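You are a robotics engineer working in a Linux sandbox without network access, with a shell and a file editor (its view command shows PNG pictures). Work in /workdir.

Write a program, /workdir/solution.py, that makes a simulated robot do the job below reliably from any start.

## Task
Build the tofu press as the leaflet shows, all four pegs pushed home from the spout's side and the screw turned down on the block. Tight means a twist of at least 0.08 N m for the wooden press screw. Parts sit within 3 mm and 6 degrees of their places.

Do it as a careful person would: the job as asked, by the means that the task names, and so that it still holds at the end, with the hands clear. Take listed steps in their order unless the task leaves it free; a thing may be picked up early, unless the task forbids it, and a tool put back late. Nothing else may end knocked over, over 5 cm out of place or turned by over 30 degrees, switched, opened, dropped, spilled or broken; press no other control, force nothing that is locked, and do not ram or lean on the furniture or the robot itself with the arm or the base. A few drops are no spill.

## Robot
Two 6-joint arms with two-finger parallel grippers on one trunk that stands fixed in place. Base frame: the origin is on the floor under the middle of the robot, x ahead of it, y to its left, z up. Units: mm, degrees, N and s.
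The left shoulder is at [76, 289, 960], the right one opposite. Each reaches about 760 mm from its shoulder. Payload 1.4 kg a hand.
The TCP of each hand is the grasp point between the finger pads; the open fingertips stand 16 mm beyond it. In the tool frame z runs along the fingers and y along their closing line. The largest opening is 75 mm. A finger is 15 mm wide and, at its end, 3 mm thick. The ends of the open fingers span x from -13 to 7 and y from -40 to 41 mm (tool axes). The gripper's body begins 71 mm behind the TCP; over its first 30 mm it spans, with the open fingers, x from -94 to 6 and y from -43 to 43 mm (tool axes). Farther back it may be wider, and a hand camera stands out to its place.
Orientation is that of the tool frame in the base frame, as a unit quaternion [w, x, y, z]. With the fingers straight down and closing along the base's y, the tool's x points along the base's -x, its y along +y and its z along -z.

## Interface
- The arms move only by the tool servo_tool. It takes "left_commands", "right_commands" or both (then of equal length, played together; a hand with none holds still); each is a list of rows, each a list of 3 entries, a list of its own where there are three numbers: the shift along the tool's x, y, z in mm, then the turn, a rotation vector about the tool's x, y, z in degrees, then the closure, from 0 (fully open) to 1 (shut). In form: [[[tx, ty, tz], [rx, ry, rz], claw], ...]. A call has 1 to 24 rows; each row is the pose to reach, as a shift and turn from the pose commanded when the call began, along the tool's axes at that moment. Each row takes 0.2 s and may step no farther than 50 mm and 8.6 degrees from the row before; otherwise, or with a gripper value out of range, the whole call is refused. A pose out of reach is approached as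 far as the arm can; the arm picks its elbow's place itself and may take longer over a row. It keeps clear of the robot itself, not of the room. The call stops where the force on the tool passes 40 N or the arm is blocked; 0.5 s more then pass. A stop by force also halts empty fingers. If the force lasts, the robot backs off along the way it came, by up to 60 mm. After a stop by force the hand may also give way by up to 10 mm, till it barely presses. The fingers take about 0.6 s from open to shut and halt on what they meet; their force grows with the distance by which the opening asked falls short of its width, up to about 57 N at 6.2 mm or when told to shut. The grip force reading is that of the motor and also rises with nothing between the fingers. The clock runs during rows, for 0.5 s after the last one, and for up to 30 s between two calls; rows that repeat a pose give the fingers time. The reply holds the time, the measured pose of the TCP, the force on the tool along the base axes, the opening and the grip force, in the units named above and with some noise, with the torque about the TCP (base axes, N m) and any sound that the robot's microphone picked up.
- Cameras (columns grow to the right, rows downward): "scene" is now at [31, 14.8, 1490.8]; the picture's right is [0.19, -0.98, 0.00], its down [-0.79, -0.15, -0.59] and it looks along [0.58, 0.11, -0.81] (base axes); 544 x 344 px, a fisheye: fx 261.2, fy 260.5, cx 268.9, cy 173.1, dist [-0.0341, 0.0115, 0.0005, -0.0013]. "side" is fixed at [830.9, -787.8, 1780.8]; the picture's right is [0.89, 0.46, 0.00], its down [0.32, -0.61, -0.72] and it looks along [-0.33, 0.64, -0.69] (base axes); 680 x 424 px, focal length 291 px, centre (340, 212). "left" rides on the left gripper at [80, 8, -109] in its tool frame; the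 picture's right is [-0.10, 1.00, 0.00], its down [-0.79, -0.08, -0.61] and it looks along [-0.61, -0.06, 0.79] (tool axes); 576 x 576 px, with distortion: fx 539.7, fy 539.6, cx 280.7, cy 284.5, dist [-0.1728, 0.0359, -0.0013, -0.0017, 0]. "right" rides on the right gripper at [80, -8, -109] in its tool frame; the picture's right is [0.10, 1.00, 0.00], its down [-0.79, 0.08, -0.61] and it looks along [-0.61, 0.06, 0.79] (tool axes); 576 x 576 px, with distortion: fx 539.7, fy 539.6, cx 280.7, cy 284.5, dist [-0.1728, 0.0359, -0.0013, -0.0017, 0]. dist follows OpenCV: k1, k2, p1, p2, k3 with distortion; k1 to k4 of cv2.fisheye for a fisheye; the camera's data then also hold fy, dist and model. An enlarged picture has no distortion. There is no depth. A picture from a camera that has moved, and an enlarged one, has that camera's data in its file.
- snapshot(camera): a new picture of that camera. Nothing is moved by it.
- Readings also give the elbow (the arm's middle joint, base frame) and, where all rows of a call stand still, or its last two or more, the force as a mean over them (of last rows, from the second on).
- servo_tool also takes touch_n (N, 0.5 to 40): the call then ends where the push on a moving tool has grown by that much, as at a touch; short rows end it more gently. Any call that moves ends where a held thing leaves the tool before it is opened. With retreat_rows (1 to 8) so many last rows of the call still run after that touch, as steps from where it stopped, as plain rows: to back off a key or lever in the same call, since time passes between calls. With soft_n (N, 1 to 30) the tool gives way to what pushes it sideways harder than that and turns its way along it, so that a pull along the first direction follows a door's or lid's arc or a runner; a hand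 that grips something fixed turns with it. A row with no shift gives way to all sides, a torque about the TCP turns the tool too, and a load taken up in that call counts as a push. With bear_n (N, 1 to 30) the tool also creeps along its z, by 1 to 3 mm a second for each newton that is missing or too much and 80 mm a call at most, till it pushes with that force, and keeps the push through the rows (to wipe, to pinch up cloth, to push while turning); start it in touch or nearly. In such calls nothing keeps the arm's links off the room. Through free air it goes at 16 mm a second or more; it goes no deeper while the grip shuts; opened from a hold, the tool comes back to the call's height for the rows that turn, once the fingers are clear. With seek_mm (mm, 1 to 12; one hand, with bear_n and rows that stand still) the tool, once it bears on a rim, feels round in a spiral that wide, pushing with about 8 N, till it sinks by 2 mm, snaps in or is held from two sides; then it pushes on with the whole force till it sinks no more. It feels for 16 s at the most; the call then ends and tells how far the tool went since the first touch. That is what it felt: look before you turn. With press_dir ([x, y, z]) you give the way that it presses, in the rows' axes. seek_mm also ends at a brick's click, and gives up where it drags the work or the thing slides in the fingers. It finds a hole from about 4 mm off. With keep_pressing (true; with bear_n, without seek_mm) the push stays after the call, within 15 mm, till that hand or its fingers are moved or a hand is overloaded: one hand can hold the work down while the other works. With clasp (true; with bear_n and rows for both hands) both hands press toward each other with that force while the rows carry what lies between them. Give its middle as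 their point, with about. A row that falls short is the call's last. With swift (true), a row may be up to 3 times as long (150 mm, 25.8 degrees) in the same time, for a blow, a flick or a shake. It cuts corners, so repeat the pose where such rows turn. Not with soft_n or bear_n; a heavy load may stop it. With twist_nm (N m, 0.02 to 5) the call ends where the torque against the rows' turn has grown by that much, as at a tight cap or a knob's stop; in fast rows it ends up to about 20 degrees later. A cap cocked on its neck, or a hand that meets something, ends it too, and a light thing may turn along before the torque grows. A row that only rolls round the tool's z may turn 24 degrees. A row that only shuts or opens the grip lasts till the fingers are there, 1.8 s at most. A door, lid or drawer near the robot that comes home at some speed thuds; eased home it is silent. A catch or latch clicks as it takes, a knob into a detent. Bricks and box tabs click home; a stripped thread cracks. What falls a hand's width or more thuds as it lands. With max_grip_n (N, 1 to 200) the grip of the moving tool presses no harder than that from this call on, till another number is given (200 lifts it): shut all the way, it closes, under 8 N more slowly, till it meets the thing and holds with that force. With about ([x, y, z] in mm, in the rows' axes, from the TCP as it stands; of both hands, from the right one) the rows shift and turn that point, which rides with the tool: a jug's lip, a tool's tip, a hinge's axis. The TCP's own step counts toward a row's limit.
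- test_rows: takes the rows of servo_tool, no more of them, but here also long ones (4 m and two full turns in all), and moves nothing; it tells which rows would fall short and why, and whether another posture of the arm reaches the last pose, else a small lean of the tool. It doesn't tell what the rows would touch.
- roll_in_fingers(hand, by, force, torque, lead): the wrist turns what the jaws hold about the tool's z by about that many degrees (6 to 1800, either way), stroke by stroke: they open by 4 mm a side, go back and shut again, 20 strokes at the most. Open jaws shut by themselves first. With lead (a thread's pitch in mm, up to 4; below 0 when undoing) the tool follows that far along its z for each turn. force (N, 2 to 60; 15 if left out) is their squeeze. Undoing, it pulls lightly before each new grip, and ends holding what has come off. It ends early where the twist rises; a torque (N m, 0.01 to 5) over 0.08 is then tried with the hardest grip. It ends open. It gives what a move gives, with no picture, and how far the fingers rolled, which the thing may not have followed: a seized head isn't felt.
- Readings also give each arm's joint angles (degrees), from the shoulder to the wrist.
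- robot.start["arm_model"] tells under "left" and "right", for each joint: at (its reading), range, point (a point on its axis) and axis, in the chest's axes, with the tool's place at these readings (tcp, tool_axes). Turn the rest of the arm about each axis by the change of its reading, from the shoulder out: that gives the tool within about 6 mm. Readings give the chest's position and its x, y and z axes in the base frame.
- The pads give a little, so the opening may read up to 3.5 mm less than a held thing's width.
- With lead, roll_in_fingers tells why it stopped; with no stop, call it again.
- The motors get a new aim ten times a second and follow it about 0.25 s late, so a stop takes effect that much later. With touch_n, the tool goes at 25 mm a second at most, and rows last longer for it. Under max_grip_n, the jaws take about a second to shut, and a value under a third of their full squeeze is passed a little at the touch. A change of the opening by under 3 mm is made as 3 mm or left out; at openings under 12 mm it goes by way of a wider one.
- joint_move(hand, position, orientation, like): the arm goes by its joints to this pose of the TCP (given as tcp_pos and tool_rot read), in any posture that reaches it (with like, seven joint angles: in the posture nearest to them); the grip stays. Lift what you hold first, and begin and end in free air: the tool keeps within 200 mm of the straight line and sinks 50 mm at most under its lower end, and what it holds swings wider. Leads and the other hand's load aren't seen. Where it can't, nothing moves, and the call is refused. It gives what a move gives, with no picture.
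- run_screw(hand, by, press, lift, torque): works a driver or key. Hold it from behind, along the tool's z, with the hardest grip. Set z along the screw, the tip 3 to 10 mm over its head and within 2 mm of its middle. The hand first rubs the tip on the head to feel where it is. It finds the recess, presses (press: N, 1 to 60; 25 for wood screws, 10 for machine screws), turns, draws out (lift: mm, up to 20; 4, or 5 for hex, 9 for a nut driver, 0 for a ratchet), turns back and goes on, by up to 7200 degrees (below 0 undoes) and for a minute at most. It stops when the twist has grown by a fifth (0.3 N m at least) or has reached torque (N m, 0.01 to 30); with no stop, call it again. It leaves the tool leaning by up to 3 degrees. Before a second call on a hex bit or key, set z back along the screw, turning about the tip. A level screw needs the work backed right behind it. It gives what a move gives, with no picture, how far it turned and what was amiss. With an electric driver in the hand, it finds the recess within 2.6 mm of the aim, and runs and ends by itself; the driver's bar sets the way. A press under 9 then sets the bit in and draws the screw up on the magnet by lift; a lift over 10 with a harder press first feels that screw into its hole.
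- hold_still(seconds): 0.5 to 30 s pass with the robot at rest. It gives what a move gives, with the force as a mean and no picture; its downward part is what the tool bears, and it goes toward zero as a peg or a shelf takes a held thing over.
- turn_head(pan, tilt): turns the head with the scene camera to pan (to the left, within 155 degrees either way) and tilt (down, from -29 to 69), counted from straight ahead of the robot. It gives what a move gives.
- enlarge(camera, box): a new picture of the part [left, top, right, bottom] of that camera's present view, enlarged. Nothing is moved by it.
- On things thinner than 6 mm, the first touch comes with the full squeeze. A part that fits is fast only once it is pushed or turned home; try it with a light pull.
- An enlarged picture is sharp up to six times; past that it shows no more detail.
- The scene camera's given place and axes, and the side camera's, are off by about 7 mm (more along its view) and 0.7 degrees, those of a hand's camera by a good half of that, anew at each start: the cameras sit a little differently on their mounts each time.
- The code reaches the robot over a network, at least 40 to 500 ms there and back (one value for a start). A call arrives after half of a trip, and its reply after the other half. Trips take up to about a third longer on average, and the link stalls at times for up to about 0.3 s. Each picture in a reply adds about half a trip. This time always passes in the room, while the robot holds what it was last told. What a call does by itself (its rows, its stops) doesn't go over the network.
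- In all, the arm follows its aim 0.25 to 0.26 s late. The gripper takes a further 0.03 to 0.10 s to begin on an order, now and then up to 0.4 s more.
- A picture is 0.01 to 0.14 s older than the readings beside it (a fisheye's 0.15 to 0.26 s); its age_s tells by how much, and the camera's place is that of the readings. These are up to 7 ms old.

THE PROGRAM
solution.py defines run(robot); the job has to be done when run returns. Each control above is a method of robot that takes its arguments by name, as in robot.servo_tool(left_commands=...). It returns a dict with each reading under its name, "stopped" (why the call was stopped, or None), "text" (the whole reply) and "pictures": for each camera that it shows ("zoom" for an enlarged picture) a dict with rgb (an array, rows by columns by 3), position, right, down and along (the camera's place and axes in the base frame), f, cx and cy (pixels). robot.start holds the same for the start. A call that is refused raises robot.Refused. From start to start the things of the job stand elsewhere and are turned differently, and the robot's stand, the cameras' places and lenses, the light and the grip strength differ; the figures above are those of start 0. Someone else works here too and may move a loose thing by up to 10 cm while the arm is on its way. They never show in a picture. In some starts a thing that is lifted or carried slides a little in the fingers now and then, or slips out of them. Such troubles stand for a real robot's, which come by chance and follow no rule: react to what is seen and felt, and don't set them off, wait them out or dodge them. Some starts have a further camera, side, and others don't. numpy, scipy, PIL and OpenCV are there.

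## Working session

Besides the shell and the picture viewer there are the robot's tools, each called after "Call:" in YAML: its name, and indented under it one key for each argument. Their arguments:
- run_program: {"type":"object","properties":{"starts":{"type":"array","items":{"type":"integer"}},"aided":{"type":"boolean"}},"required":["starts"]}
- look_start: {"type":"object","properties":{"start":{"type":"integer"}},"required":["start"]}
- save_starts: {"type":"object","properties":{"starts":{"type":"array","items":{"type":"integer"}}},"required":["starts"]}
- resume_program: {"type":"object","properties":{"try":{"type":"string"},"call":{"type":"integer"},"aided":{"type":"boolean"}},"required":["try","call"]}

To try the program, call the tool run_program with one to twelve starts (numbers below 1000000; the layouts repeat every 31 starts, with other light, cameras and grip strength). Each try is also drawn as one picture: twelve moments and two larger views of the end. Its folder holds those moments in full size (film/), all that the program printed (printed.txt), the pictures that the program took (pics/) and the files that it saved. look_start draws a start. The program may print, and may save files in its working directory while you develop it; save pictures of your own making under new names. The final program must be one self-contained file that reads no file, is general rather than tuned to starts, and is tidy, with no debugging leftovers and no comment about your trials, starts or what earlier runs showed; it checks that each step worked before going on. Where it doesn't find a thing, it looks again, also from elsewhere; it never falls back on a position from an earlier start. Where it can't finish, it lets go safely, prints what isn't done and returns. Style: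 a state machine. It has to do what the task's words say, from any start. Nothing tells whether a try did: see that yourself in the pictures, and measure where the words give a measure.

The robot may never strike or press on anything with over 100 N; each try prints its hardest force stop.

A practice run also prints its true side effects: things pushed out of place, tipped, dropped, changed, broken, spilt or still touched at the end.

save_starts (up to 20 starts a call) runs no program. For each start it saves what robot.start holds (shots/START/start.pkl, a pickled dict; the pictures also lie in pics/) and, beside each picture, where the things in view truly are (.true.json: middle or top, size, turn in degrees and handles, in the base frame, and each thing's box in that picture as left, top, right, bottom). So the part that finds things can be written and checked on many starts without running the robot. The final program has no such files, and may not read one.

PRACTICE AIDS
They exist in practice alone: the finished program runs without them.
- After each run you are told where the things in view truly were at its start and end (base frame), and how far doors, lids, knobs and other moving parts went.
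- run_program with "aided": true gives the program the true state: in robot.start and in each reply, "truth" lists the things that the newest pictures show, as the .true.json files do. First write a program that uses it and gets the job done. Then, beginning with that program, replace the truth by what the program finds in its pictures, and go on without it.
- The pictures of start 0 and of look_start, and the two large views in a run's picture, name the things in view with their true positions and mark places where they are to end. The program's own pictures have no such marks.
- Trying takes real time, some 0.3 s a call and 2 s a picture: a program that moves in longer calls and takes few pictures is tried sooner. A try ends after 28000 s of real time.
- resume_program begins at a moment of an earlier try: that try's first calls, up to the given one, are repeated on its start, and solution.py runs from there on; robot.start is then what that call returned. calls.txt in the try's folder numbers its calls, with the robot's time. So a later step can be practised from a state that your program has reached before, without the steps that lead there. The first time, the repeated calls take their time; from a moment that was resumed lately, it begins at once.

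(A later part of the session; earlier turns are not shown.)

```bash
cd /workdir; cat src/55_world.py src/40_arm.py
```

```text
# ---------------------------------------------------------------- the robot's picture of the room

class Part(Node):
    """One thing of the kit. It rests on the table, rides in a hand or sits in the press, as its parent tells."""

    def __init__(self, belief, kind, table):
        super().__init__(belief, kind.name, np.eye(4), table, kind.shape)
        self.kind, self.known, self.step, self.twin = kind, False, None, np.eye(4)
        self.grudges, self.origin = 0.0, None

    @property
    def middle(self):
        return carry(self.world(), self.kind.centre)

    @property
    def carried(self):
        return self.parent.name in ("left", "right")

    @property
    def slack(self):
        """How far the part may have strayed without anything having been felt."""
        if self.carried:
            return [4, 0.1, 4, 0.5, 7, 0.5]
        tilt = 0.1 if self.name == "base" else 3
        return [2.0] * 6 if self.step else [4, 4, tilt / 6, tilt, tilt, 1.5 + tilt]

    def shake(self, doubt):
        """Add doubt, with turns about the part's middle, or about the pinch that holds it."""
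        self.loosen(doubt, np.zeros(3) if self.carried else carry(self.pose, self.kind.centre))


class World:
    COUNTS = {"long board": 2, "end board": 2, "upright": 2, "peg": 4}
    SEEN, SURE = 0.36, 0.52

    def __init__(self, robot):
        self.robot, self.belief = robot, Belief()
        self.table = Node(self.belief, "table", frame((0, 0, 740)))
        self.table.loosen([0, 0, 12, 0, 0, 0])
        self.head = Node(self.belief, "head", np.eye(4))
        self.plan_eye = Node(self.belief, "plan", np.eye(4), self.head)
        self.parts = [Part(self.belief, kind, self.table) for kind in KINDS for _ in range(self.COUNTS.get(kind.name, 1))]
        self.trays, self.base = self.parts[:2], self.parts[2]
        self.leaflet = Fixture(leaflet_room(0), self.table)
        self.arms = [Arm(self, "left", -1), Arm(self, "right", 1)]
        self.edge, self.top = vec(0, 0), None
        self.sizes = {name: data["rgb"].shape[1::-1] for name, data in robot.start["pictures"].items()}
        self.lens = {key: robot.start["pictures"]["scene"][key] for key in ("f", "cx", "cy", "dist")}
        self.rng = np.random.default_rng(0)

    def servo(self, **arguments):
        reply = self.robot.servo_tool(**arguments)
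        for arm in self.arms:
            arm.read(reply)
        return reply

    def known(self):
        return [part for part in self.parts if part.known]

    def obstacles(self, part=None):
        return [body for body in self.known() if body is not part and not body.carried] + [self.leaflet]

    def holder(self, step):
        """The part that sits in a step's place, if any."""
        return next((part for part in self.parts if part.step is step), None)

    def seat(self, step, base=None):
        """Where a step's part belongs, given where the parts that take it truly sit."""
        place, hosts = step.place, [(self.holder(other), other, point) for other, point in step.hosts]
        if hosts and all(part for part, _, _ in hosts):
            ideal = np.array([point for _, _, point in hosts])
            real = np.array([carry(part.pose @ inverse(part.twin) @ inverse(other.place), point) for part, other, point in hosts])
            yaw = (heading(real[-1] - real[0]) - heading(ideal[-1] - ideal[0]) + 180) % 360 - 180
            place = shifted(turned(place, yaw * EZ), (real - ideal).mean(0) * (1 - np.abs(step.way)))
        return (self.base.world() if base is None else base) @ place

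    def left(self, part):
        """How far a part that has entered its place is from home."""
        return -(inverse(self.seat(part.step)) @ part.world())[:3, 3] @ part.step.way

    def astray(self, part):
        """Whether a fitted part is clearly off its place; a peg or the screw may still be on its way in."""
        off = inverse(self.seat(part.step)) @ part.world() @ inverse(part.twin)
        shift, rot = carry(off, part.kind.centre) - part.kind.centre, turn_of(off)
        if part.shape.tint == "red":
            tilt = np.degrees(np.arccos(min(part.step.way @ off[:3, :3] @ part.step.way, 1)))
            shift, rot = shift * (1 - np.abs(part.step.way) * (part.name != "block")), vec(tilt)
        return length(shift) > 4.5 or length(rot) > 9

    def headroom(self):
        """How far the screw's tip is over the block."""
        return (self.holder(STEPS[-1]).pose - self.holder(BLOCK_STEP).pose)[2, 3] - BLOCK.hi[2]

    def loose(self, part, known):
        """Take it that a part is neither held nor fitted."""
        part.put(part.world(), np.ones(6), self.table)
        part.known, part.step = known, None

    def level(self, spots, part=None):
        """Height of what a thing would rest on at some spots: the table, a tray or the base's plate."""
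        heights = np.full(len(spots), self.table.pose[2, 3])
        for body, half, top in [(tray, (165, 132.5), 7) for tray in self.trays] + [(self.base, (85, 155), 26 + FEET)]:
            if body.known and body is not part and part not in self.parts[:3]:
                heights += top * (np.abs(carry(inverse(body.world()), spots)[:, :2]) < half).all(1)
        return heights

    def lay(self, part, pose, shift, rot):
        """Take it that a part rests about here, on whatever lies under its middle."""
        spot = carry(pose, part.kind.centre)
        corners = self.level(carry(pose, part.shape.corners), part)
        spot[2] = self.level(spot[None], part)[0]
        up = np.abs(pose[2, :3]).argmax()
        R = turn(np.degrees(np.cross(pose[:3, up] * np.sign(pose[2, up]), EZ))) @ pose[:3, :3]
        loose = 1 if np.ptp(corners) < 1 and part.name not in ("peg", "screw") else 8 if np.ptp(corners) < 1 else 25
        pose = part.kind.resting(R, spot)
        part.put(pose, [shift, shift, 0.1 * loose, 0.12 * loose, 0.12 * loose, rot], self.table,
                 carry(inverse(self.table.pose) @ pose, part.kind.centre))

    def overlap(self, part, pose):
        """How deep a part in this pose would reach into the other parts."""
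        balls = carry(pose, part.kind.balls[:, :3])[None], part.kind.balls[:, 3]
        return -self.clearance(*balls, [body for body in self.known() if part not in body.chain() and body not in self.trays])[0]

    def clearance(self, centres, radii, bodies, enough=20.0):
        """For each of some sets of balls, its distance from the nearest of the bodies."""
        points = centres.reshape(-1, 3)
        radii = np.broadcast_to(radii, centres.shape[:2]).ravel()
        best = np.full(len(points), enough)
        lo, hi = points.min(0) - radii.max() - enough, points.max(0) + radii.max() + enough
        for body in bodies:
            T = body.world()
            corners = carry(T, body.shape.corners)
            if (corners.min(0) < hi).all() and (corners.max(0) > lo).all():
                local = carry(inverse(T), points)
                near = np.flatnonzero(np.maximum(body.shape.lo - local, local - body.shape.hi).max(1) < radii + enough)
                best[near] = np.minimum(best[near], body.shape.distance(local[near]) - radii[near])
        return best.reshape(len(centres), -1).min(1)

    def study(self, tiles):
        """Check the known parts against the head's pictures, and search them for the others."""
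        survey = Survey(self, tiles)
        for _ in range(2):
            for part in self.parts:
                if part.known and part.parent is self.table and part not in self.trays:
                    part.known = survey.worth(part, [body for body in self.known() if body is not part]) > 0.5 + 0.15 * (part.shape.tint != "red")
                if not part.known:
                    survey.find(part)
                if part is self.base and self.top is None:
                    rear = np.mean([tray.pose[0, 3] for tray in self.trays]) + 178
                    self.leaflet = Fixture(leaflet_room(rear - self.base.pose[0, 3]), self.table, frame(self.base.pose[:3, 3]))
        fit = Fit(self.belief, survey.picture, self.known())
        fit.refine([2.5, 1.5])
        fit.keep()
        self.edge, self.top = survey.front(), survey.outline()

    def aim_head(self):
        self.robot.turn_head(pan=0, tilt=52)
        self.head.put(camera_pose(self.robot.snapshot(camera="scene")["pictures"]["scene"]), [7, 7, 9, 0.7, 0.7, 0.7])

    def head_picture(self, point, half):
        """A part of the head's view about a point, reaching so many of its pixels to each side."""
        local, lens = carry(inverse(self.head.pose), point), self.lens
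        angle = np.arctan2(length(local[:2]), local[2])
        pixel = vec(lens["cx"], lens["cy"]) + lens["f"] * angle * (1 + lens["dist"][0] * angle ** 2) * unit(local[:2])
        x, y = np.clip(pixel, half, vec(*self.sizes["scene"]) - half).astype(int).tolist()
        return self.robot.enlarge(camera="scene", box=[x - half, y - half, x + half, y + half])["pictures"]["zoom"]

    def survey(self):
        self.study([self.head_picture(vec(440, y, self.table.pose[2, 3]), 74) for y in (-480, -160, 160, 480)])

    def picture(self, arm, focus):
        if arm is None:
            return Picture(self.head_picture(focus, 45), self.head)
        data = self.robot.enlarge(camera=arm.name, box=[0, 0, *self.sizes[arm.name]])["pictures"]["zoom"]
        arm.note(camera_pose(data) @ inverse(arm.mount))
        return Picture(data, arm.eye)

    def _fitted(self, picture, bodies, covers, singles, tries):
        """The best of some fits of the belief to a picture; the belief is left in that fit's state.

        If watched parts or the base still fit poorly after the usual tries, two more allow for their having strayed.
        """
        singles = [part for part in singles if part in bodies]
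        before, best, suspects = self.belief.save(), (-1, None, None), []
        for attempt in range(tries + 2):
            self.belief.restore(before)
            wide = attempt >= tries
            for part in suspects * wide:
                part.shake(part.slack)
            fit = Fit(self.belief, picture, bodies, covers)
            if 1 < attempt != tries:
                fit.jump(self.rng)
            if attempt != 1:
                for group in [[body for body in bodies if body not in singles]] + [[part] for part in singles]:
                    fit.search(group)
            fit.refine([12, 8, 5, 3.5, 2.2, 1.5] if attempt > 1 or fit.spread > 25 else [6, 4, 2.5, 1.5])
            if fit.merit(singles) - 0.06 * wide > best[0]:
                best = fit.merit(singles) - 0.06 * wide, fit, self.belief.save()
                suspects = [part for part, score in fit.scores().items() if score < self.SURE and part in singles + [self.base]]
            if not suspects and (best[0] > 0.58 or attempt >= tries - 1):
                break
        self.belief.restore(best[2])
        return best[1]

    def look(self, arm=None, focus=None, watch=(), fingers=False, tries=3):
        """Take a picture with a hand or the head and learn from it. Watched parts may have shifted a little.

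        Returns, for each body that should show, how well the picture bears it out.
        """
        picture = self.picture(arm, focus)
        covers = [cover for other in self.arms for cover in other.covers if other is not arm or cover in arm.covers[:3]]
        if fingers:
            fit = self._fitted(picture, arm.fingers, [], [], tries)
            if fit.total() > 0.4:
                fit.keep()
        singles = [part for part in self.known() if part in watch or part.carried]
        bodies, before = self.known(), self.belief.save()
        fit = self._fitted(picture, bodies, covers, singles, tries)
        scores = fit.scores()
        doubtful = [body for body in scores if scores[body] < self.SEEN]
        if doubtful:
            self.belief.restore(before)
            fit = self._fitted(picture, [body for body in bodies if body not in doubtful], covers + doubtful, singles, 2)
        if fit.total() > 0.42:
            fit.keep()
            return scores
        self.belief.restore(before)
        return dict.fromkeys(scores, 0.0)

    def inspect(self):
        """Look at the press with the head. The latest parts count as loose again if they are not in their places."""
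        fitted = [part for part in map(self.holder, STEPS) if part]
        latest = fitted[-(len(fitted) if len(fitted) < 5 else 1):]
        pegs = [part for part in fitted if part.name == "peg"]
        for part in fitted:
            part.shake([1.5 if part in pegs else 0.4, 0.4, 0.6, 0.4, 0.4, 0.4])
        views = [self.look(None, carry(self.base.world(), vec(0, y, 90)), watch=latest + pegs) for y in (-70, 70)]
        for part in latest:
            score = max((view[part] for view in views if part in view), default=self.SURE)
            if score < 0.7 * self.SEEN or score > self.SURE and self.astray(part):
                self.loose(part, score > self.SURE)

    def suppose(self, part, step, least):
        """Try whether a part that is missing has found a step's place by itself."""
        screw = part.name == "screw"
        for yaw, left in itertools.product(range(0, 180, 30), (-4, -12)) if screw else [(0, short) for short in step.shorts]:
            part.put(turned(self.seat(step) @ step.pose(left), yaw * EZ), 1 + 2 * np.append(np.abs(step.way), 4 * screw * EZ), self.base)
            part.known, part.step, part.twin = True, step, np.eye(4)
            score = self.look(None, part.middle, watch=[part]).get(part, 0)
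            if score > least and not self.astray(part):
                return
            self.loose(part, score > self.SURE)
            if part.known:
                return


# ---------------------------------------------------------------- the arms

def about(axis, degrees):
    """Rotation matrices about one of the axes, for any array of angles."""
    angle = np.radians(degrees)
    R = np.zeros(np.shape(angle) + (3, 3))
    a, b = (axis + 1) % 3, (axis + 2) % 3
    R[..., axis, axis] = 1
    R[..., a, a] = R[..., b, b] = np.cos(angle)
    R[..., b, a], R[..., a, b] = np.sin(angle), -np.sin(angle)
    return R


def frames(p, R):
    T = np.zeros(np.broadcast_shapes(np.shape(p)[:-1], np.shape(R)[:-2]) + (4, 4))
    T[..., :3, :3], T[..., :3, 3], T[..., 3, 3] = R, p, 1
    return T


class Linkage:
    """Kinematics of one arm, from its first joint; all methods but the Jacobian take arrays of postures or poses."""
    LIMITS = np.array([[-148, 173], [-88, 118], [13.76, 175], [-88, 88], [2, 178], [-118, 118]])
    LINKS, SHOULDER, KINK, TCP = vec(264, 252.24, 74), 20.0, 13.76, vec(44, 0, 166.3)

    def __init__(self, side):
        self.side = side

    def points(self, q):
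        """Shoulder, elbow, and both wrist joints."""
        slopes = np.radians(np.cumsum(q[..., 1:4], -1) - vec(0, self.KINK, 0))
        out, up = (np.cumsum(np.insert(self.LINKS * f(slopes), 0, 0, -1), -1) for f in (np.sin, np.cos))
        out, bearing = out + self.SHOULDER, np.radians(self.side * q[..., :1])
        return np.stack([out * np.cos(bearing), out * np.sin(bearing), up], -1)

    def forward(self, q):
        R = (about(2, self.side * q[..., 0]) @ about(1, q[..., 1:4].sum(-1))
             @ about(0, self.side * (q[..., 4] - 90)) @ about(2, self.side * q[..., 5]))
        return frames(self.points(q)[..., 3, :] + R @ self.TCP, R)

    def solve(self, T):
        """Joint angles for tool poses, and the room (degrees, or mm of reach) that they leave."""
        wrist = T[..., :3, 3] - T[..., :3, :3] @ self.TCP
        bearing = np.degrees(np.arctan2(wrist[..., 1], wrist[..., 0]))
        R = about(2, -bearing) @ T[..., :3, :3]
        roll = -np.degrees(np.arcsin(np.clip(R[..., 1, 2], -1, 1)))
        pitch = (np.degrees(np.arctan2(R[..., 0, 2], R[..., 2, 2])) + 30) % 360 - 30
        R = about(0, -roll) @ about(1, -pitch) @ R
        spin = np.degrees(np.arctan2(R[..., 1, 0], R[..., 0, 0]))
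        upper, fore, last = self.LINKS
        out = np.hypot(wrist[..., 0], wrist[..., 1]) - self.SHOULDER - last * np.sin(np.radians(pitch))
        up = wrist[..., 2] - last * np.cos(np.radians(pitch))
        span = np.hypot(out, up)
        bend = np.arccos(np.clip((span ** 2 - upper ** 2 - fore ** 2) / (2 * upper * fore), -1, 1))
        lift = np.degrees(np.arctan2(out, up) - np.arctan2(fore * np.sin(bend), upper + fore * np.cos(bend)))
        elbow = np.degrees(bend) + self.KINK
        q = np.stack([self.side * bearing, lift, elbow, pitch - lift - elbow, 90 + self.side * roll, self.side * spin], -1)
        return q, np.minimum(upper + fore - span, self.room(q) + 99 * (span > upper + fore))

    def room(self, q):
        return np.minimum(q - self.LIMITS[:, 0], self.LIMITS[:, 1] - q).min(-1)

    def jacobian(self, q, origin):
        """Motion (mm, radians) about an origin for a degree of each joint."""
        plane = about(2, self.side * q[0])
        roll = plane @ about(1, q[1:4].sum())[:, 0]
        axes = np.radians([self.side * EZ, plane[:, 1], plane[:, 1], plane[:, 1], self.side * roll,
                           self.side * self.forward(q)[:3, 2]])
        pivots = np.vstack([0 * EZ, self.points(q)[[0, 1, 2, 3, 3]]])
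        return np.vstack([np.cross(axes, origin - pivots).T, axes.T])


class Joints(Node):
    """The tool's frame on an arm; its six uncertain numbers are what the joints' readings are off by."""

    def __init__(self, belief, linkage, stand):
        super().__init__(belief, "joints", np.eye(4), stand)
        self.linkage, self.q, self.offset = linkage, np.zeros(6), np.zeros(6)

    def twist(self, origin):
        stand = self.parent.world()
        return np.kron(np.eye(2), stand[:3, :3]) @ self.linkage.jacobian(self.q + self.offset, carry(inverse(stand), origin))

    def nudge(self, step):
        self.state = self.offset + step

    @property
    def state(self):
        return self.offset

    @state.setter
    def state(self, offset):
        self.offset, self.pose = offset, self.linkage.forward(self.q + offset)


class Trouble(Exception):
    """Something did not go as planned; the state machine takes stock and goes on from there."""


class Arm:
    """An arm with its hand and camera. Poses are true ones; postures are in terms of the readings."""
    FRICTION = vec(0.38, 0.75, 0.55, 0.38, 0.4, 0.36)
    STIFFNESS = vec(1.4, 1.4, 1.4, 0.175, 0.175, 0.175)
    OFFSETS = vec(0.15, 0.7, 0.35, 2.5, 1.4, 2.5)
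    WOBBLE, PLAY = vec(0.7, 0.4, 0.6, 0.08, 0.08, 0.08), 0.11
    OPEN, TRUNK = 75.0, vec(155, 420, 930)
    BULK = np.array([(85, 0, -115, 35), (-90, 0, -85, 20), (-44, 0, -166, 40)] + [(x, s * 55, -70, 15) for x in (-90, 0) for s in BOTH])

    def __init__(self, world, name, side):
        start, belief = world.robot.start, world.belief
        self.world, self.name, self.side = world, name, side
        self.linkage, self.root = Linkage(side), vec(*start["chest position"]) + vec(60, -300 * side, 0)
        self.stand = Node(belief, "stand", frame(self.root, turn((0, -0.6, 0))))
        self.joints = Joints(belief, self.linkage, self.stand)
        self.hand = Node(belief, name, np.eye(4), self.joints)
        self.mount = inverse(self._tool(start)) @ camera_pose(start["pictures"][name])
        self.eye = Node(belief, name, self.mount.copy(), self.hand)
        self.fingers = [Fixture(shape, self.hand) for shape in FINGERS]
        self.limbs = [Fixture(LIMB, self.stand) for _ in range(2)]
        self.covers = self.fingers + [Fixture(PALM, self.hand), Fixture(CUFF, self.hand)] + self.limbs
        self.stand.loosen([9, 4, 3, 0.35, 0.4, 0.45])
        self.joints.loosen(self.OFFSETS)
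        self.hand.loosen(self.WOBBLE)
        self.eye.loosen([4, 2.5, 4.5, 0.3, 0.3, 0.3])
        self.bias, self.friction = np.zeros(6), self.FRICTION.copy()
        self.claw, self.held, self.load, self.span = 0.0, None, 0.0, 0.0
        self.read(start)
        self.aim = self.q
        self.parking = self.linkage.solve(frame(vec(170, -230 * side, 50), np.diag([-1.0, 1, -1])))[0]

    def _tool(self, reply):
        w, x, y, z = reply[self.name + "_tool_rot"]
        return frame(reply[self.name + "_tcp_pos"], Rotation.from_quat([x, y, z, w]).as_matrix())

    @property
    def q(self):
        return self.joints.q

    @property
    def pose(self):
        return self.hand.world()

    @property
    def parked(self):
        return np.abs(self.q - self.parking).max() < 8

    def read(self, reply):
        self.width = reply[self.name + "_gripper_width"]
        for finger, side in zip(self.fingers, BOTH):
            finger.pose = frame((0, side * self.width / 2, 0))
        self.note(self._tool(reply))

    def note(self, tool):
        """Take in a reading of the tool's pose; a move lets the hand stray anew, mostly by the first joint's play."""
        q = self.linkage.solve(shifted(tool, -self.root))[0]
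        step, self.joints.q = np.abs(q - self.q), q
        self.joints.nudge(0)
        T = self.joints.pose
        swing = np.append(np.radians(np.cross(EZ, T[:3, 3])) @ T[:3, :3], T[2, :3])
        self.hand.fade(np.exp(-0.5 * min(step.max(), 1) - step.max() / 8), np.c_[np.diag(self.WOBBLE), self.PLAY * swing])
        self.joints.loosen(0.015 * np.sqrt(step))
        points = self.linkage.points(self.q)
        for limb, a, b in zip(self.limbs, points, points[1:]):
            along = unit(b - a)
            across = unit(np.cross(EZ, points[2]))
            limb.pose = frame(a, np.c_[np.cross(across, along), across, along])

    def solve(self, T):
        """Postures for true tool poses, and the room that they leave."""
        q, room = self.linkage.solve(inverse(self.stand.pose) @ T @ inverse(self.hand.pose))
        q = q - self.joints.offset
        return q, np.minimum(np.minimum(room, self.linkage.room(q)), self.off_trunk(q))

    def off_trunk(self, q):
        """How far the hand and its camera keep from the robot's trunk."""
        T = self.linkage.forward(q)
        centres = self.BULK[:, :3] @ np.swapaxes(T[..., :3, :3], -1, -2) + T[..., None, :3, 3] + self.root
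        excess = np.maximum(np.abs(centres) - self.TRUNK, 0)
        return (np.linalg.norm(excess, axis=-1) - self.BULK[:, 3]).min(-1)

    def forward(self, q):
        return self.stand.pose @ self.linkage.forward(q + self.joints.offset) @ self.hand.pose

    def give(self, q, force, point):
        """By how much the soft joints yield when a point of the tool exerts a force."""
        rows = self.linkage.jacobian(q, carry(self.linkage.forward(q), point))[:3]
        return np.degrees(force @ rows) / 1000 / self.STIFFNESS

    def spaced(self, start, path, shift, rot):
        """The path with points put in, so that no step is longer than this."""
        out = []
        for q in path:
            poses = self.linkage.forward(np.linspace(start, q, 9))
            moved = np.linalg.norm(np.diff(poses[:, :3, 3], axis=0), axis=1).max()
            spun = np.linalg.norm(turn_of(poses[1:, :3, :3] @ poses[:-1, :3, :3].transpose(0, 2, 1)), axis=1).max()
            count = int(max(8 * moved / shift, 8 * spun / rot, np.abs(q - start).max() / (1.5 * rot)) + 1)
            out += list(np.linspace(start, q, count + 1)[1:])
            start = q
        return out

    def send(self, aims, **options):
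        """Play joint aims, with the claw as it is set."""
        aims = self.spaced(self.aim, aims, 46, 8)
        while aims:
            chunk, aims = aims[:24], aims[24:]
            poses = inverse(self.linkage.forward(self.aim)) @ self.linkage.forward(np.array(chunk))
            rows = [[T[:3, 3].tolist(), turn_of(T).tolist(), self.claw] for T in poses]
            reply = self.world.servo(**{self.name + "_commands": rows}, **options)
            if reply["stopped"] or "out of reach" in reply["text"]:
                self.anchor(reply)
                raise Trouble(f"the {self.name} arm was stopped: {reply['stopped'] or 'out of reach'}")
            self.aim = chunk[-1]

    def anchor(self, reply):
        """After a move that was cut short, aim at where the arm is, so that the aim is known again."""
        self.aim = self.q
        self.read(self.world.robot.joint_move(hand=self.name, position=list(reply[self.name + "_tcp_pos"]),
                                              orientation=list(reply[self.name + "_tool_rot"]),
                                              like=list(reply[self.name + "_joint angles"])))

    def follow(self, path, push=None, free=True, **options):
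        """Run through postures, aiming ahead by the joints' friction and by what bears the load.

        A push is a force and the point of the tool that is to exert it; it builds up over the first rows.
        After a move through free air, what the joints missed by is learnt.
        """
        if not len(path):
            return
        aims, way, last = [], np.zeros(6), self.q
        for k, q in enumerate(path):
            moving = np.abs(q - last) > 0.04
            way, last = np.where(moving, np.sign(q - last), way), np.where(moving, q, last)
            aim = q + self.bias
            if self.held:
                aim = aim + self.give(q, self.load * EZ, carry(self.held.pose, self.held.kind.centre))
            lead = self.friction * way
            if push:
                extra = self.give(q, *push) * min((k + 1) / 2, 1)
                aim, lead = aim + extra, np.where(np.abs(extra) > 0.5, self.friction * np.sign(extra), lead)
            aims.append(aim + lead)
        aims.append(aims[-1] if push else aim)
        self.send(np.clip(aims, self.linkage.LIMITS[:, 0] + vec(1, 1, 5, 1, 1, 1), self.linkage.LIMITS[:, 1] - 1), **options)
        if free:
            missed = np.clip(path[-1] - self.q, -0.8, 0.8)
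            self.bias = np.clip(self.bias + 0.35 * missed, -2.5, 2.5)
            self.friction = np.clip(self.friction + 0.08 * missed * way, 0.6 * self.FRICTION, 1.5 * self.FRICTION)

    def glide(self, poses, pace=8.0, **how):
        """Move the tool along straight lines through poses, by about so many mm a row."""
        stations, last = [], self.pose
        for T in poses:
            shift, rot = gap(last, T)
            count = int(max(length(shift), 1.5 * length(rot)) / pace + 1)
            stations += [between(last, T, (k + 1) / count) for k in range(count)]
            last = T
        path, room = self.solve(np.array(stations))
        if how.get("free", True) and room[len(room) // 2:].min() < -3:
            raise Trouble(f"the {self.name} arm does not reach")
        self.follow(path, **how)

    def settle(self, T, within, tries=4, points=None):
        """Correct until the tool, or some points that ride with it, are this near to a pose."""
        points = vec(0, 0, 10)[None] if points is None else points
        for k in range(tries + 1):
            if (np.abs(carry(T, points) - carry(self.pose, points)) < within).all():
                return True
            if k < tries:
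                self.glide([T], 4)
        return False

    def jaws(self, opening, force=200):
        """Set the fingers' opening; at zero they shut on what is between them."""
        self.claw = float(np.clip(1 - opening / self.OPEN, 0, 1))
        self.send([self.aim], max_grip_n=force)

    def ease(self):
        """Stop pushing: aim at where the arm is."""
        self.send([self.q + self.bias] * 2)
```

```bash
cd /workdir; cat src/30_belief.py; cat src/x_dev.py; cat v.sh tr.py st.py sh.py
```

```text
# ---------------------------------------------------------------- what is known, and how well

class Node:
    """A frame with six uncertain numbers: a shift (mm) and a turn (degrees) in its parent's axes."""

    def __init__(self, belief, name, pose, parent=None, shape=None):
        self.belief, self.name, self.pose, self.parent, self.shape = belief, name, pose, parent, shape
        self.slot = belief.add(self)

    def world(self):
        return self.pose if self.parent is None else self.parent.world() @ self.pose

    def chain(self):
        return [self] + ([] if self.parent is None else self.parent.chain())

    def twist(self, origin):
        """Motion about an origin (mm, radians, world axes) for each of the node's six numbers."""
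        axes = EYE if self.parent is None else self.parent.world()[:3, :3]
        spin = np.radians(1) * axes
        return np.block([[axes, skew(self.world()[:3, 3] - origin) @ spin], [0 * EYE, spin]])

    def nudge(self, step):
        self.pose = shifted(turned(self.pose, step[3:]), step[:3])

    @property
    def state(self):
        return self.pose

    @state.setter
    def state(self, pose):
        self.pose = pose

    def fade(self, share, doubt):
        """Forget part of what is known of a frame that strays about its parent by this much."""
        cov = self.belief.cov
        self.pose = between(np.eye(4), self.pose, share)
        cov[self.slot] *= share
        cov[:, self.slot] *= share
        self.loosen(np.sqrt(1 - share ** 2) * doubt)

    def put(self, pose, doubt, parent=None, pivot=None):
        """Start anew from a world pose, with these standard deviations."""
        self.parent = parent
        self.pose = pose if parent is None else inverse(parent.world()) @ pose
        self.belief.cov[self.slot], self.belief.cov[:, self.slot] = 0, 0
        self.loosen(doubt, pivot)

    def loosen(self, doubt, pivot=None):
        """Add doubt, as six numbers or as columns of them; turns are about the frame's origin or a point of its parent."""
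        modes = np.diag(np.array(doubt, float)) if np.ndim(doubt) == 1 else doubt
        if pivot is not None:
            modes[:3, 3:] = np.radians(skew(pivot - self.pose[:3, 3])) @ modes[3:, 3:]
        self.belief.cov[np.ix_(self.slot, self.slot)] += modes @ modes.T


class Fixture(Node):
    """A body whose pose on its parent is not in doubt."""

    def __init__(self, shape, parent, pose=np.eye(4)):
        self.shape, self.parent, self.pose = shape, parent, pose

    def chain(self):
        return self.parent.chain()


class Belief:
    """One Kalman filter over the poses of the arms, the cameras and the parts."""

    def __init__(self):
        self.nodes, self.cov = [], np.zeros((0, 0))

    def add(self, node):
        self.nodes.append(node)
        self.cov = np.pad(self.cov, (0, 6))
        slot = np.arange(len(self.cov) - 6, len(self.cov))
        self.cov[slot, slot] = 1e-6
        return slot

    def save(self):
        return [node.state for node in self.nodes], self.cov.copy()

    def restore(self, saved):
        for node, state in zip(self.nodes, saved[0]):
            node.state = state
        self.cov = saved[1].copy()

    def nudge(self, step):
        for node in self.nodes:
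            if step[node.slot].any():
                node.nudge(step[node.slot])

    def relative(self, node, other, origin):
        """How a node moves against another, about an origin, for each number of the state."""
        rows = np.zeros((6, len(self.cov)))
        for sign, end in ((1, node), (-1, other)):
            for link in ([] if end is None else end.chain()):
                rows[:, link.slot] += sign * link.twist(origin)
        return rows

    def doubt(self, node, other, point):
        """Standard deviations (mm along the world's axes) of a point of one node against another."""
        rows = self.relative(node, other, point)[:3]
        return np.sqrt(np.diag(rows @ self.cov @ rows.T))

    def gain(self, information):
        """Covariance after measurements with this information matrix."""
        cov = np.linalg.solve(np.eye(len(self.cov)) + self.cov @ information, self.cov)
        return (cov + cov.T) / 2


# ---------------------------------------------------------------- pictures

def camera_pose(data):
    axes = np.c_[data["right"], data["down"], data["along"]]
    return frame(data["position"], Rotation.from_matrix(axes).as_matrix())


def sample(image, x, y):
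    shape = x.shape
    x, y = (a.astype(np.float32).reshape(shape[0], -1) for a in (x, y))
    values = cv2.remap(image, x, y, cv2.INTER_LINEAR, borderMode=cv2.BORDER_REPLICATE)
    return values.reshape(shape + image.shape[2:])


class Picture:
    """An undistorted picture, with maps of its wooden colour and of its edges."""
    COARSE = 3

    def __init__(self, data, eye):
        self.eye, self.f, self.centre = eye, data["f"], vec(data["cx"], data["cy"]) - 0.5
        self.rgb = cv2.GaussianBlur(data["rgb"].astype(np.float32), (0, 0), 0.8)
        self.size = vec(*self.rgb.shape[1::-1])
        red, green, blue = cv2.split(cv2.GaussianBlur(self.rgb, (0, 0), 1.0))
        self.warmth = (red - 0.5 * green - 0.5 * blue) / (red + green + blue + 20)
        self.wood = np.clip((self.warmth - 0.015) / 0.04, 0, 1)
        self.noise = float(np.median(np.linalg.norm(self.rgb[2::6, ::6] - self.rgb[:-2:6, ::6], axis=2)))
        self.maps = None

    def project(self, points):
        eye = self.eye.world()
        local = (points - eye[:3, 3]) @ eye[:3, :3]
        depth = np.maximum(local[..., 2:], 1.0)
        return self.centre + self.f * local[..., :2] / depth, depth[..., 0]

    def holds(self, pixels, margin=4):
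        return ((pixels > margin) & (pixels < self.size - 1 - margin)).all(-1)

    def oriented(self):
        """Shrunk maps: edge strength for eight directions, then the wooden colour."""
        if self.maps is None:
            scale = 1 / self.COARSE
            small = cv2.resize(self.rgb, None, fx=scale, fy=scale, interpolation=cv2.INTER_AREA)
            gx, gy = cv2.Sobel(small, -1, 1, 0, scale=0.25), cv2.Sobel(small, -1, 0, 1, scale=0.25)
            xx, xy, yy = (gx * gx).sum(2), (gx * gy).sum(2), (gy * gy).sum(2)
            norm = xx + yy + (0.16 * small.mean(2)) ** 2 + (2 * self.noise) ** 2 + 4
            maps = []
            for angle in np.arange(8) * np.pi / 4:
                aligned = np.maximum(np.float32(np.cos(angle)) * (xx - yy) + np.float32(2 * np.sin(angle)) * xy, 0)
                strength = (aligned / norm) ** 2
                maps.append(cv2.GaussianBlur(strength, (0, 0), 0.7) - 0.7 * cv2.blur(strength, (11, 11)))
            maps.append(cv2.resize(self.wood, small.shape[1::-1], interpolation=cv2.INTER_AREA))
            self.maps = np.array(maps, np.float32)
        return self.maps

    def edges_near(self, marks, reach):
        """Offsets along each mark's normal at which the picture has edges, and how likely each is the mark's."""
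        steps = np.arange(-reach - 2, reach + 3.0)
        x, y = (marks.pixel[:, k, None] + marks.normal[:, k, None] * steps for k in (0, 1))
        dx, dy = -2 * marks.normal[:, 1:], 2 * marks.normal[:, :1]
        profile = (sample(self.rgb, x, y) + sample(self.rgb, x + dx, y + dy) + sample(self.rgb, x - dx, y - dy)) / 3
        rise = profile[:, 2:] - profile[:, :-2]
        slope = np.sqrt(np.einsum("ijk,ijk->ij", rise, rise))
        before, here, after = slope[:, :-2], slope[:, 1:-1], slope[:, 2:]
        peak = (here > before) & (here >= after)
        offsets = steps[2:-2] + 0.5 * (before - after) / np.minimum(before - 2 * here + after, -1e-3) * peak
        weight = peak * here ** 2 / (here ** 2 + (0.06 * profile[:, 2:-2, 1]) ** 2 + (1.8 * self.noise) ** 2 + 1)
        wood = sample(self.wood, x, y)
        match = np.where(marks.wooden[:, None], wood, 1 - wood)
        light = profile.sum(2)
        darker = np.clip((0.8 * light[:, 4:] - light[:, :-4]) / (0.2 * light[:, 4:] + 1), 0, 1)
        weight *= 0.1 + 0.9 * np.where(marks.dark[:, None], darker, match[:, :-4])
        weight *= np.where(marks.outline[:, None], 1, 0.1 + 0.9 * match[:, 4:])
        hue = profile / (light[..., None] + 20)
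        inner, outer = (hue[:, np.clip(np.arange(2, len(steps) - 2) + k, 0, len(steps) - 1)] for k in (-4, 4))
        weight *= np.where(marks.glossy[:, None], np.clip(np.abs(inner - outer).sum(2) / 0.09, 0.4, 1), 1)
        weight *= self.holds(np.stack([x[:, 2:-2], y[:, 2:-2]], -1), 2)
        best = np.argsort(-weight, axis=1)[:, :4]
        return np.take_along_axis(offsets, best, 1), np.take_along_axis(weight, best, 1)


class Marks:
    """Points on the model's edges that a picture should show."""
    SPACING = 7.0

    def __init__(self, picture, bodies, covers, margin=4):
        self.picture, self.bodies = picture, bodies
        self.origin = picture.eye.world()[:3, 3]
        poses = {body: body.world() for body in [*bodies, *covers]}
        poses = {body: T for body, T in poses.items() if self._in_view(carry(T, body.shape.corners), margin)}
        blocks = [np.zeros((0, 12))]
        for index, body in enumerate(bodies):
            if body in poses:
                blocks.append(self._of_body(index, body, poses[body], margin))
        rows = np.vstack(blocks)
        lifted = rows[:, 0:3] + 0.25 * rows[:, 6:9]
        for body, T in poses.items():
            back = inverse(T)
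            hidden = body.shape.hides(carry(back, self.origin), carry(back, lifted))
            if body.shape.tint == "finger" and body in bodies:
                hidden &= rows[:, 11] != bodies.index(body)
            rows, lifted = rows[~hidden], lifted[~hidden]
        self.point, self.outline, self.wooden = rows[:, 0:3], rows[:, 9] > 0, rows[:, 10] > 0
        self.owner = rows[:, 11].astype(int)
        tints = np.array([body.shape.tint for body in bodies])[self.owner]
        self.dark, self.glossy = tints == "finger", (tints == "red") & self.outline
        self.pixel, self.depth = picture.project(self.point)
        along = unit(picture.project(self.point + 0.1 * rows[:, 3:6])[0] - self.pixel)
        self.normal = np.c_[-along[:, 1], along[:, 0]]
        outward = picture.project(self.point + 0.1 * rows[:, 6:9])[0] - self.pixel
        self.normal *= np.where((outward * self.normal).sum(1) < 0, -1, 1)[:, None]

    def _in_view(self, corners, margin):
        pixels, depth = self.picture.project(corners)
        return depth.max() > 20 and (pixels.max(0) > margin).all() and (pixels.min(0) < self.picture.size - margin).all()

    def _of_body(self, index, body, T, margin):
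        rows = body.shape.outline(carry(inverse(T), self.origin))
        points, tangents = carry(T, rows[:, 0:3]), rows[:, 3:6] @ T[:3, :3].T
        pixels, depth = self.picture.project(points)
        pitch = np.linalg.norm(self.picture.project(points + Shape.STEP * tangents)[0] - pixels, axis=1)
        stride = np.maximum(np.round(self.SPACING / np.maximum(pitch, 0.1)), 1)
        keep = (rows[:, 13] % stride == stride // 2) & (depth > 30) & self.picture.holds(pixels, margin)
        outward = (rows[:, 6:9] + rows[:, 9:12]) @ T[:3, :3].T
        wooden = body.shape.tint not in ("green", "finger")
        return np.c_[points, tangents, outward, rows[:, 12], np.tile([wooden, index], (len(rows), 1))][keep]

    def response(self, belief, direction, chosen=slice(None)):
        """Pixels that each mark moves along a direction for each number of the state."""
        picture, point, owner = self.picture, self.point[chosen], self.owner[chosen]
        slant = (direction * (self.pixel[chosen] - picture.centre)).sum(1) / picture.f
        gradient = np.c_[direction, -slant] @ picture.eye.world()[:3, :3].T * (picture.f / self.depth[chosen, None])
        local = np.c_[gradient, np.cross(point - self.origin, gradient)]
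        rows = np.zeros((len(point), len(belief.cov)))
        for index in np.unique(owner):
            own = owner == index
            rows[own] = local[own] @ belief.relative(self.bodies[index], picture.eye, self.origin)
        return rows


class Fit:
    """Fits the belief to the edges in one picture."""
    PIXEL = 2.5

    def __init__(self, belief, picture, bodies, covers=()):
        self.belief, self.picture, self.bodies, self.covers = belief, picture, list(bodies), covers
        self.moved = np.zeros(len(belief.cov))
        self.after = belief.cov
        self.score, self.count, self.spread = {}, {}, 0.0

    def _solve(self, rows, weight, residual):
        """The further step of the state that weighs these residuals against what was known before."""
        used = np.flatnonzero(np.abs(rows).sum(0) > 1e-9)
        rows, cov = rows[:, used], self.belief.cov
        information = rows.T @ (rows * weight[:, None])
        mixing = np.linalg.inv(np.eye(len(used)) + information @ cov[np.ix_(used, used)])
        spread = cov[:, used] @ mixing
        self.after = cov - spread @ information @ cov[used]
        return spread @ (rows.T @ (weight * residual) + information @ self.moved[used]) - self.moved

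    def _apply(self, step):
        self.belief.nudge(step)
        self.moved += step

    def jump(self, rng):
        """Start from a random state that the belief allows."""
        values, axes = np.linalg.eigh(self.belief.cov)
        self._apply(axes @ (np.sqrt(np.maximum(values, 0)) * rng.normal(size=len(values))))

    def search(self, group, least=5.0):
        """Slide and roll a group's marks over the picture, as far as they are in doubt, to where they fit best."""
        marks = Marks(self.picture, self.bodies, self.covers, margin=-10)
        chosen = np.flatnonzero(np.isin(marks.owner, [self.bodies.index(body) for body in group]))
        if len(chosen) < 12:
            return
        chosen = chosen[::len(chosen) // 260 + 1]
        pixel, normal = marks.pixel[chosen], marks.normal[chosen]
        arm = pixel - pixel.mean(0)
        radius = np.sqrt((arm ** 2).sum(1).mean())
        swirl = np.c_[-arm[:, 1], arm[:, 0]] / radius
        across, down = (marks.response(self.belief, np.tile(e, (len(chosen), 1)), chosen) for e in np.eye(2))
        modes = np.array([across.mean(0), down.mean(0), (swirl[:, 0] @ across + swirl[:, 1] @ down) / len(chosen)])
        cov = modes @ self.after @ modes.T + np.diag([least ** 2, least ** 2, 1.0])
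        self.spread = max(self.spread, np.sqrt(cov.diagonal().max()))
        cell, maps = self.picture.COARSE, self.picture.oriented()
        span = np.minimum(np.ceil(2.8 * np.sqrt(np.diag(cov)[:2]) / cell), 40).astype(int)
        pad = span.max() + 30
        maps = np.pad(maps, ((0, 0), (pad, pad), (pad, pad)))
        maps[8, :pad], maps[8, -pad:], maps[8, :, :pad], maps[8, :, -pad:] = 0.6, 0.6, 0.6, 0.6
        windows = np.lib.stride_tricks.sliding_window_view(maps, (2 * span[1] + 1, 2 * span[0] + 1), (1, 2))
        shifts = np.stack(np.meshgrid(*[np.arange(-s, s + 1.0) * cell for s in span]), -1)
        layer = np.round(np.arctan2(normal[:, 1], normal[:, 0]) * 8 / np.pi).astype(int) % 8
        sign = np.where(marks.wooden[chosen], 1, -1).astype(np.float32)
        turns = min(int(2.5 * np.sqrt(cov[2, 2]) / 4), 7)
        best = (-np.inf, None)
        for roll in np.arange(-turns, turns + 1) * 4.0:
            spot = pixel + roll * swirl
            on, inside = ((np.round((p + 0.5) / cell - 0.5).astype(int) + pad - span) for p in (spot, spot - 4 * normal))
            score = windows[layer, on[:, 1], on[:, 0]].mean(0)
            score += 0.3 * np.tensordot(sign, windows[8, inside[:, 1], inside[:, 0]], 1) / len(sign)
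            offset = np.dstack([shifts, np.full(score.shape, roll)])
            score -= 0.006 * np.einsum("ijk,kl,ijl->ij", offset, np.linalg.inv(cov), offset)
            if score.max() > best[0]:
                best = (score.max(), offset.reshape(-1, 3)[score.argmax()])
        self._hold(modes, best[1])

    def _hold(self, modes, offset):
        cov = self.after
        gain = cov @ modes.T @ np.linalg.inv(modes @ cov @ modes.T + np.diag([1.0, 1.0, 4.0]))
        self._apply(gain @ offset)
        self.after = cov - gain @ modes @ cov

    def refine(self, widths):
        """Pull the marks onto the edges near them, with ever narrower windows (pixels)."""
        for width in widths:
            marks = Marks(self.picture, self.bodies, self.covers)
            if len(marks.point) < 6:
                self.after, self.score, self.count = self.belief.cov, {}, {}
                return
            offsets, likely = self.picture.edges_near(marks, int(2.5 * width + 1))
            rows = marks.response(self.belief, marks.normal)
            step = np.zeros(len(self.moved))
            for narrow in (1.0, 0.8, 0.65):
                share = likely * np.exp(-0.5 * ((offsets - (rows @ step)[:, None]) / (width * narrow)) ** 2)
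                total = share.sum(1)
                residual = (share * offsets).sum(1) / (total + 1e-9)
                step = self._solve(rows, total / (total + 0.15) / self.PIXEL ** 2, residual)
            self._apply(step)
        near = (likely * np.exp(-0.5 * ((offsets - (rows @ step)[:, None]) / 1.3) ** 2)).max(1)
        for index, body in enumerate(self.bodies):
            self.count[body] = int((marks.owner == index).sum())
            self.score[body] = float(near[marks.owner == index].mean()) if self.count[body] else 0.0

    def total(self):
        count = sum(self.count.values())
        return sum(self.score[body] * self.count[body] for body in self.count) / max(count, 1)

    def scores(self):
        """The score of each body of which enough is in view."""
        return {body: self.score[body] for body in self.count if self.count[body] >= 10}

    def merit(self, singles):
        """The total, in which some bodies count as much as all the others."""
        scores = [score for body, score in self.scores().items() if body in singles]
        return (self.total() + min(scores + [self.total()])) / 2

    def keep(self):
        self.belief.cov = (self.after + self.after.T) / 2


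# ================================================================ development only
import pickle, time, os, io, traceback
np.set_printoptions(precision=1, suppress=True, linewidth=200)
_JQ = [cv2.IMWRITE_JPEG_QUALITY, 97, cv2.IMWRITE_JPEG_SAMPLING_FACTOR, cv2.IMWRITE_JPEG_SAMPLING_FACTOR_444]
def _table():
    t = {k: v for k, v in globals().items() if isinstance(v, (type, Shape, Step)) and k[0] != '_'}
    for n in ('KINDS', 'STEPS', 'FINGERS'):
        for i, v in enumerate(globals()[n]): t[(n, i)] = v
    return t
_T = _table(); _I = {id(v): k for k, v in _T.items()}
def dumps(obj, robot):
    f = io.BytesIO(); p = pickle.Pickler(f, 4)
    p.persistent_id = lambda o: 'robot' if o is robot else _I.get(id(o))
    p.dump(obj); return f.getvalue()
def loads(data, robot):
    u = pickle.Unpickler(io.BytesIO(data)); u.persistent_load = lambda k: robot if k == 'robot' else _T[k]
    return u.load()
class Logged:
    def __init__(s, robot, n=0):
        s._r = robot; s.Refused = robot.Refused; s.start = robot.start; s.n = n; s.clock = 0; s.truth = None
        s._f = open('log.pkl', 'wb'); s.txt = open('dev.txt', 'w'); s._put('start', {}, robot.start)
        os.makedirs('ov', exist_ok=True); os.makedirs('ck', exist_ok=True)
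    def _put(s, name, kw, r):
        d = {k: v for k, v in r.items() if k != 'pictures'}; s.last = r; s.clock = r.get('clock', s.clock); d['n'] = s.n
        d['pictures'] = {k: dict({a: b for a, b in c.items() if a != 'rgb'}, jpg=cv2.imencode('.jpg', c['rgb'], _JQ)[1]) for k, c in r.get('pictures', {}).items()}
        pickle.dump((name, kw, d, 0), s._f); s._f.flush()
    def say(s, *a): print('%4d %6.1f' % (s.n, s.clock), *a, file=s.txt, flush=True)
    def __getattr__(s, name):
        def call(**kw):
            try: r = getattr(s._r, name)(**kw)
            except s.Refused as e: s.say('REFUSED', name, e); raise
            s.n += 1; s._put(name, kw, r)
            if r.get('stopped'): s.say('STOPPED', r['stopped'])
            t = r.get('text', '')
            for line in t.split('\n'):
                if any(k in line.lower() for k in ('thud', 'click', 'crack', 'sound', 'heard')): s.say('SOUND', line[:200])
            return r
        return call
def overlay(picture, bodies, covers=(), text=''):
    im = np.clip(picture.rgb, 0, 255); im = (255 * (np.clip(im / np.percentile(im, 99), 0, 1)) ** 0.8).astype(np.uint8)
    m = Marks(picture, list(bodies), covers)
    if len(m.point):
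        o, w = picture.edges_near(m, 4); q = (w * np.exp(-0.5 * (o / 1.3) ** 2)).max(1)
        for p, k in zip(m.pixel, q):
            cv2.circle(im, (int(p[0] * 16), int(p[1] * 16)), 14, (0, 255, 0) if k > .35 else (255, 0, 255), -1, cv2.LINE_AA, 4)
    cv2.putText(im, text, (3, 16), 0, .6, (0, 0, 0), 3); cv2.putText(im, text, (3, 16), 0, .6, (255, 255, 0), 1)
    return im
def _wrap(cls, name):
    def deco(f):
        old = getattr(cls, name); setattr(cls, name, lambda s, *a, **k: f(old, s, *a, **k))
    return deco
def _rel(f):
    T = f.relative(); return 'rel %s %s tips %s' % (T[:3, 3], turn_of(T), carry(T, f.step.tip + np.append(f.step.corner * f.signs, 0)) - f.step.tip - np.append(f.step.corner * f.signs, 0))
def instrument():
    @_wrap(World, 'picture')
    def _(old, w, *a, **k):
        w.robot.pic = old(w, *a, **k); return w.robot.pic
    @_wrap(World, '_fitted')
    def _(old, w, *a, **k):
        fit = old(w, *a, **k); w.robot.fits.append(fit); return fit
    @_wrap(World, 'look')
    def _(old, w, arm=None, *a, **k):
        r = w.robot; r.fits = []; open('ck/l%04d.pkl' % (r.n + 1), 'wb').write(dumps((w, arm, a, k), r)); t = time.process_time()
        before = {p: p.pose for p in w.known()}; hand = arm and arm.pose
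        v = old(w, arm, *a, **k); t = time.process_time() - t; sc = {}
        for f in r.fits:
            for b in f.count:
                if f.count[b] >= 10: sc[b] = f.score[b]
        moved = ' '.join('%s%s%s' % (p.name[:5], *gap(before[p], p.pose)) for p in before if np.abs(carry(before[p], p.shape.corners) - carry(p.pose, p.shape.corners)).max() > 1.5)
        r.say('  look', arm.name if arm else 'head', '%.1fs' % t, ' '.join('%s%s%d' % (getattr(b, 'name', 'F').replace(' board', '').replace(' tray', '')[:5], ':' if v.get(b, 1) > 0.36 else '!', 100 * x) for b, x in sc.items()), 'hand %s%s' % gap(hand, arm.pose) if arm else '', '|', moved)
        covers = [c for o in w.arms for c in o.covers if o is not arm]
        im = overlay(r.pic, w.known() + (arm.fingers if arm else []), covers, '%d %s' % (r.n, r.job.state))
        cv2.imwrite('ov/%04d.jpg' % r.n, im[:, :, ::-1]); return v
    @_wrap(World, 'study')
    def _(old, w, tiles):
        r = w.robot; open('ck/s%04d.pkl' % r.n, 'wb').write(dumps(w, r)); before = {p: p.middle for p in w.known()}; t = time.process_time()
        old(w, tiles); t = time.process_time() - t
        r.say('  survey %.0fs missing' % t, [p.name for p in w.parts if not p.known], 'moved', [(p.name, p.middle - before[p]) for p in before if length(p.middle - before[p]) > 3])
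        cv2.imwrite('ov/%04d_s.jpg' % r.n, overlay(Survey(w, tiles).picture, w.known(), [c for a in w.arms for c in a.covers])[:, :, ::-1])
    @_wrap(Arm, 'follow')
    def _(old, a, path, push=None, free=True, **k):
        if not len(path): return
        try: old(a, path, push, free, **k)
        finally: a.world.robot.say('    move', a.name[0], len(path), 'err %s %s' % gap(a.forward(path[-1]), a.pose), 'push %s' % push[0] if push else '', 'bias', a.bias, 'F', vec(*a.world.robot.last.get(a.name + '_force', ())), 'Tz %s' % a.world.robot.last.get(a.name + '_ft_torque', [0] * 3)[2] if a.world.robot.job.state in ('tighten', 'wind') else '', 'w', a.width)
    @_wrap(Arm, 'jaws')
    def _(old, a, *x, **k):
        p = a.pose; old(a, *x, **k); a.world.robot.say('  jaws', x, '->', a.width, 'hand %s%s' % gap(p, a.pose))
    for name in ('align', 'enter', 'press', 'observe', 'withdraw'):
        @_wrap(Fitting, name)
        def _(old, f, *a, name=name, **k):
            out = old(f, *a, **k); f.world.robot.say('  ' + name.upper(), _rel(f)); return out
    @_wrap(Job, 'advance')
    def _(old, job):
        r = job.world.robot; open('ck/j%04d_%s.pkl' % (r.n, job.state), 'wb').write(dumps(job, r)); r.say(job.state.upper()); was, n = job.state, job.troubles
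        old(job); m = job.move
        if was in ('inspect', 'wind', 'tighten'):
            w = job.world; sc = w.holder(STEPS[-1])
            r.say('STATE', 'pegs', vec(*[w.left(p) for p in w.parts if p.name == 'peg' and p.step]), 'room %.1f' % w.headroom() if sc else '', 'snug', job.snug, 'tight', job.tight)
        if job.troubles > n: r.say('TROUBLE')
        if was == 'choose' and job.state == 'fetch':
            T = m.part.world() @ m.start @ m.grip
            r.say('PLAN', m.part.name, m.arm.name, 'cost %.1f w%d' % (m.cost, m.width), T[:3, 3], T[:3, 2], 'step', STEPS.index(job.step) if job.step in STEPS else None, m.signs, m.short)
        if was == 'tighten' and m:
            S = inverse(job.world.base.world()) @ m.part.world(); r.say('STROKE', m.arm.name, 'w%d sweep %d' % (m.width, m.end), S[:3, 3], turn_of(S))
        if was == 'fit' and job.troubles == n:
            r.say('SEATED', m.part.name, *gap(job.world.base.world() @ job.step.place @ m.end, m.part.world()))
    for name in [n for n, f in vars(Job).items() if callable(f) and n not in ('advance', 'run', '__init__', 'proud', 'chosen', 'report')]:
        @_wrap(Job, name)
        def _(old, job):
            try: return old(job)
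            except (ValueError, IndexError, cv2.error): job.world.robot.say('TROUBLE: BUG', traceback.format_exc()); raise
    old_init = Trouble.__init__
    def init(s, *a): old_init(s, *a); _LOG[0].say('TROUBLE:', *a)
    Trouble.__init__ = init
_LOG = []
STOP = lambda job: False
AFTER = lambda job: None
RESUME = None
def run(robot):
    instrument()
    if RESUME:
        import glob
        key = robot.start.get('clock')
        path = RESUME if isinstance(RESUME, str) else min(RESUME.items(), key=lambda kv: abs(kv[0] - key))[1]
        r = Logged(robot, int(os.path.basename(path)[1:5])); job = loads(open(path, 'rb').read(), r)
    else:
        r = Logged(robot); job = Job(r)
    _LOG.append(r); r.job = job
    try:
        while job.state and not STOP(job): job.advance()
        job.report(); AFTER(job)
    except Exception:
        r.say(traceback.format_exc()); print(traceback.format_exc()[-400:])
    print('steps', sum(p.step is not None for p in job.world.parts), 'troubles', job.troubles, 'calls', r.n, 'clock', r.clock, 'cpu %.0f' % time.process_time())
#!/bin/bash
# v.sh dir from to : the dev log between two call numbers
awk -v a=$2 -v b=${3:-99999} '$1>=a && $1<=b' runs/$1/dev.txt | sed 's/bias \[[^]]*\]//; s/np.float64//; s/   */  /g' | cut -c1-${4:-200}
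import sys,lg
d,name=sys.argv[1:3]; a,b=int(sys.argv[3]),int(sys.argv[4]); last=None
for _,kw,r,_ in lg.load('runs/'+d):
    if a<=r['n']<=b and r.get('truth'):
        s=[(t['centre'],t['yaw'],t['tilt']) for t in r['truth'] if name in t['name']]
        if s!=last and s: print(r['n'],' '.join('%d,%d,%d/%d/%d'%(*c,y,t) for c,y,t in s)); last=s
# compact story of a run: one line per move
import sys,re
for d in sys.argv[1:]:
    print('==',d); line=''; t0=0
    for l in open('runs/%s/dev.txt'%d):
        w=l.split()
        if len(w)<3 or not w[0].isdigit(): continue
        k=w[2]; nums=lambda s:[float(x) for x in re.findall(r'-?\d+\.\d*',s)]
        if k=='PLAN' or k in('RAKE','PUSH_HOME','TIGHTEN','RECOVER','FINISH'):
            if line: print(line[:260])
            line='%s %ds '%(w[0],float(w[1]))+(re.sub(r'\[.*\] step','',' '.join(w[3:])).replace(' board','').replace('cost ','').replace('None None 0','aside') if k=='PLAN' else k)+':'
            ax=0 if 'peg' in l else 2
        elif k in('PRESS','ENTER','PECK'): line+=' %s%.0f'%({'PRESS':'','ENTER':'e','PECK':'p'}[k],abs(nums(l.split('rel')[1])[ax]))
        elif k=='WITHDRAW': line+=' W'
        elif k=='SEATED': line+=' OK'+re.search(r'\[.*?\]',l).group(0).replace('  ',' ')
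        elif k=='TROUBLE:': line+=' !!'+' '.join(w[3:])[:70]
        elif k in('SOUND','STOPPED','REFUSED'): line+=' '+k
    print(line[:260])
import sys,cv2,lg
d=sys.argv[1]; cols=int(sys.argv[2]); sc=float(sys.argv[3])
import glob
ims=[cv2.imread(sorted(glob.glob('runs/%s/ov/%04d*.jpg'%(d,int(n))))[0])[:,:,::-1] for n in sys.argv[4:]]
ims=[cv2.resize(i,None,fx=576/i.shape[0],fy=576/i.shape[0],interpolation=cv2.INTER_AREA) for i in ims]
lg.sheet(ims,cols,'m',sc)
```

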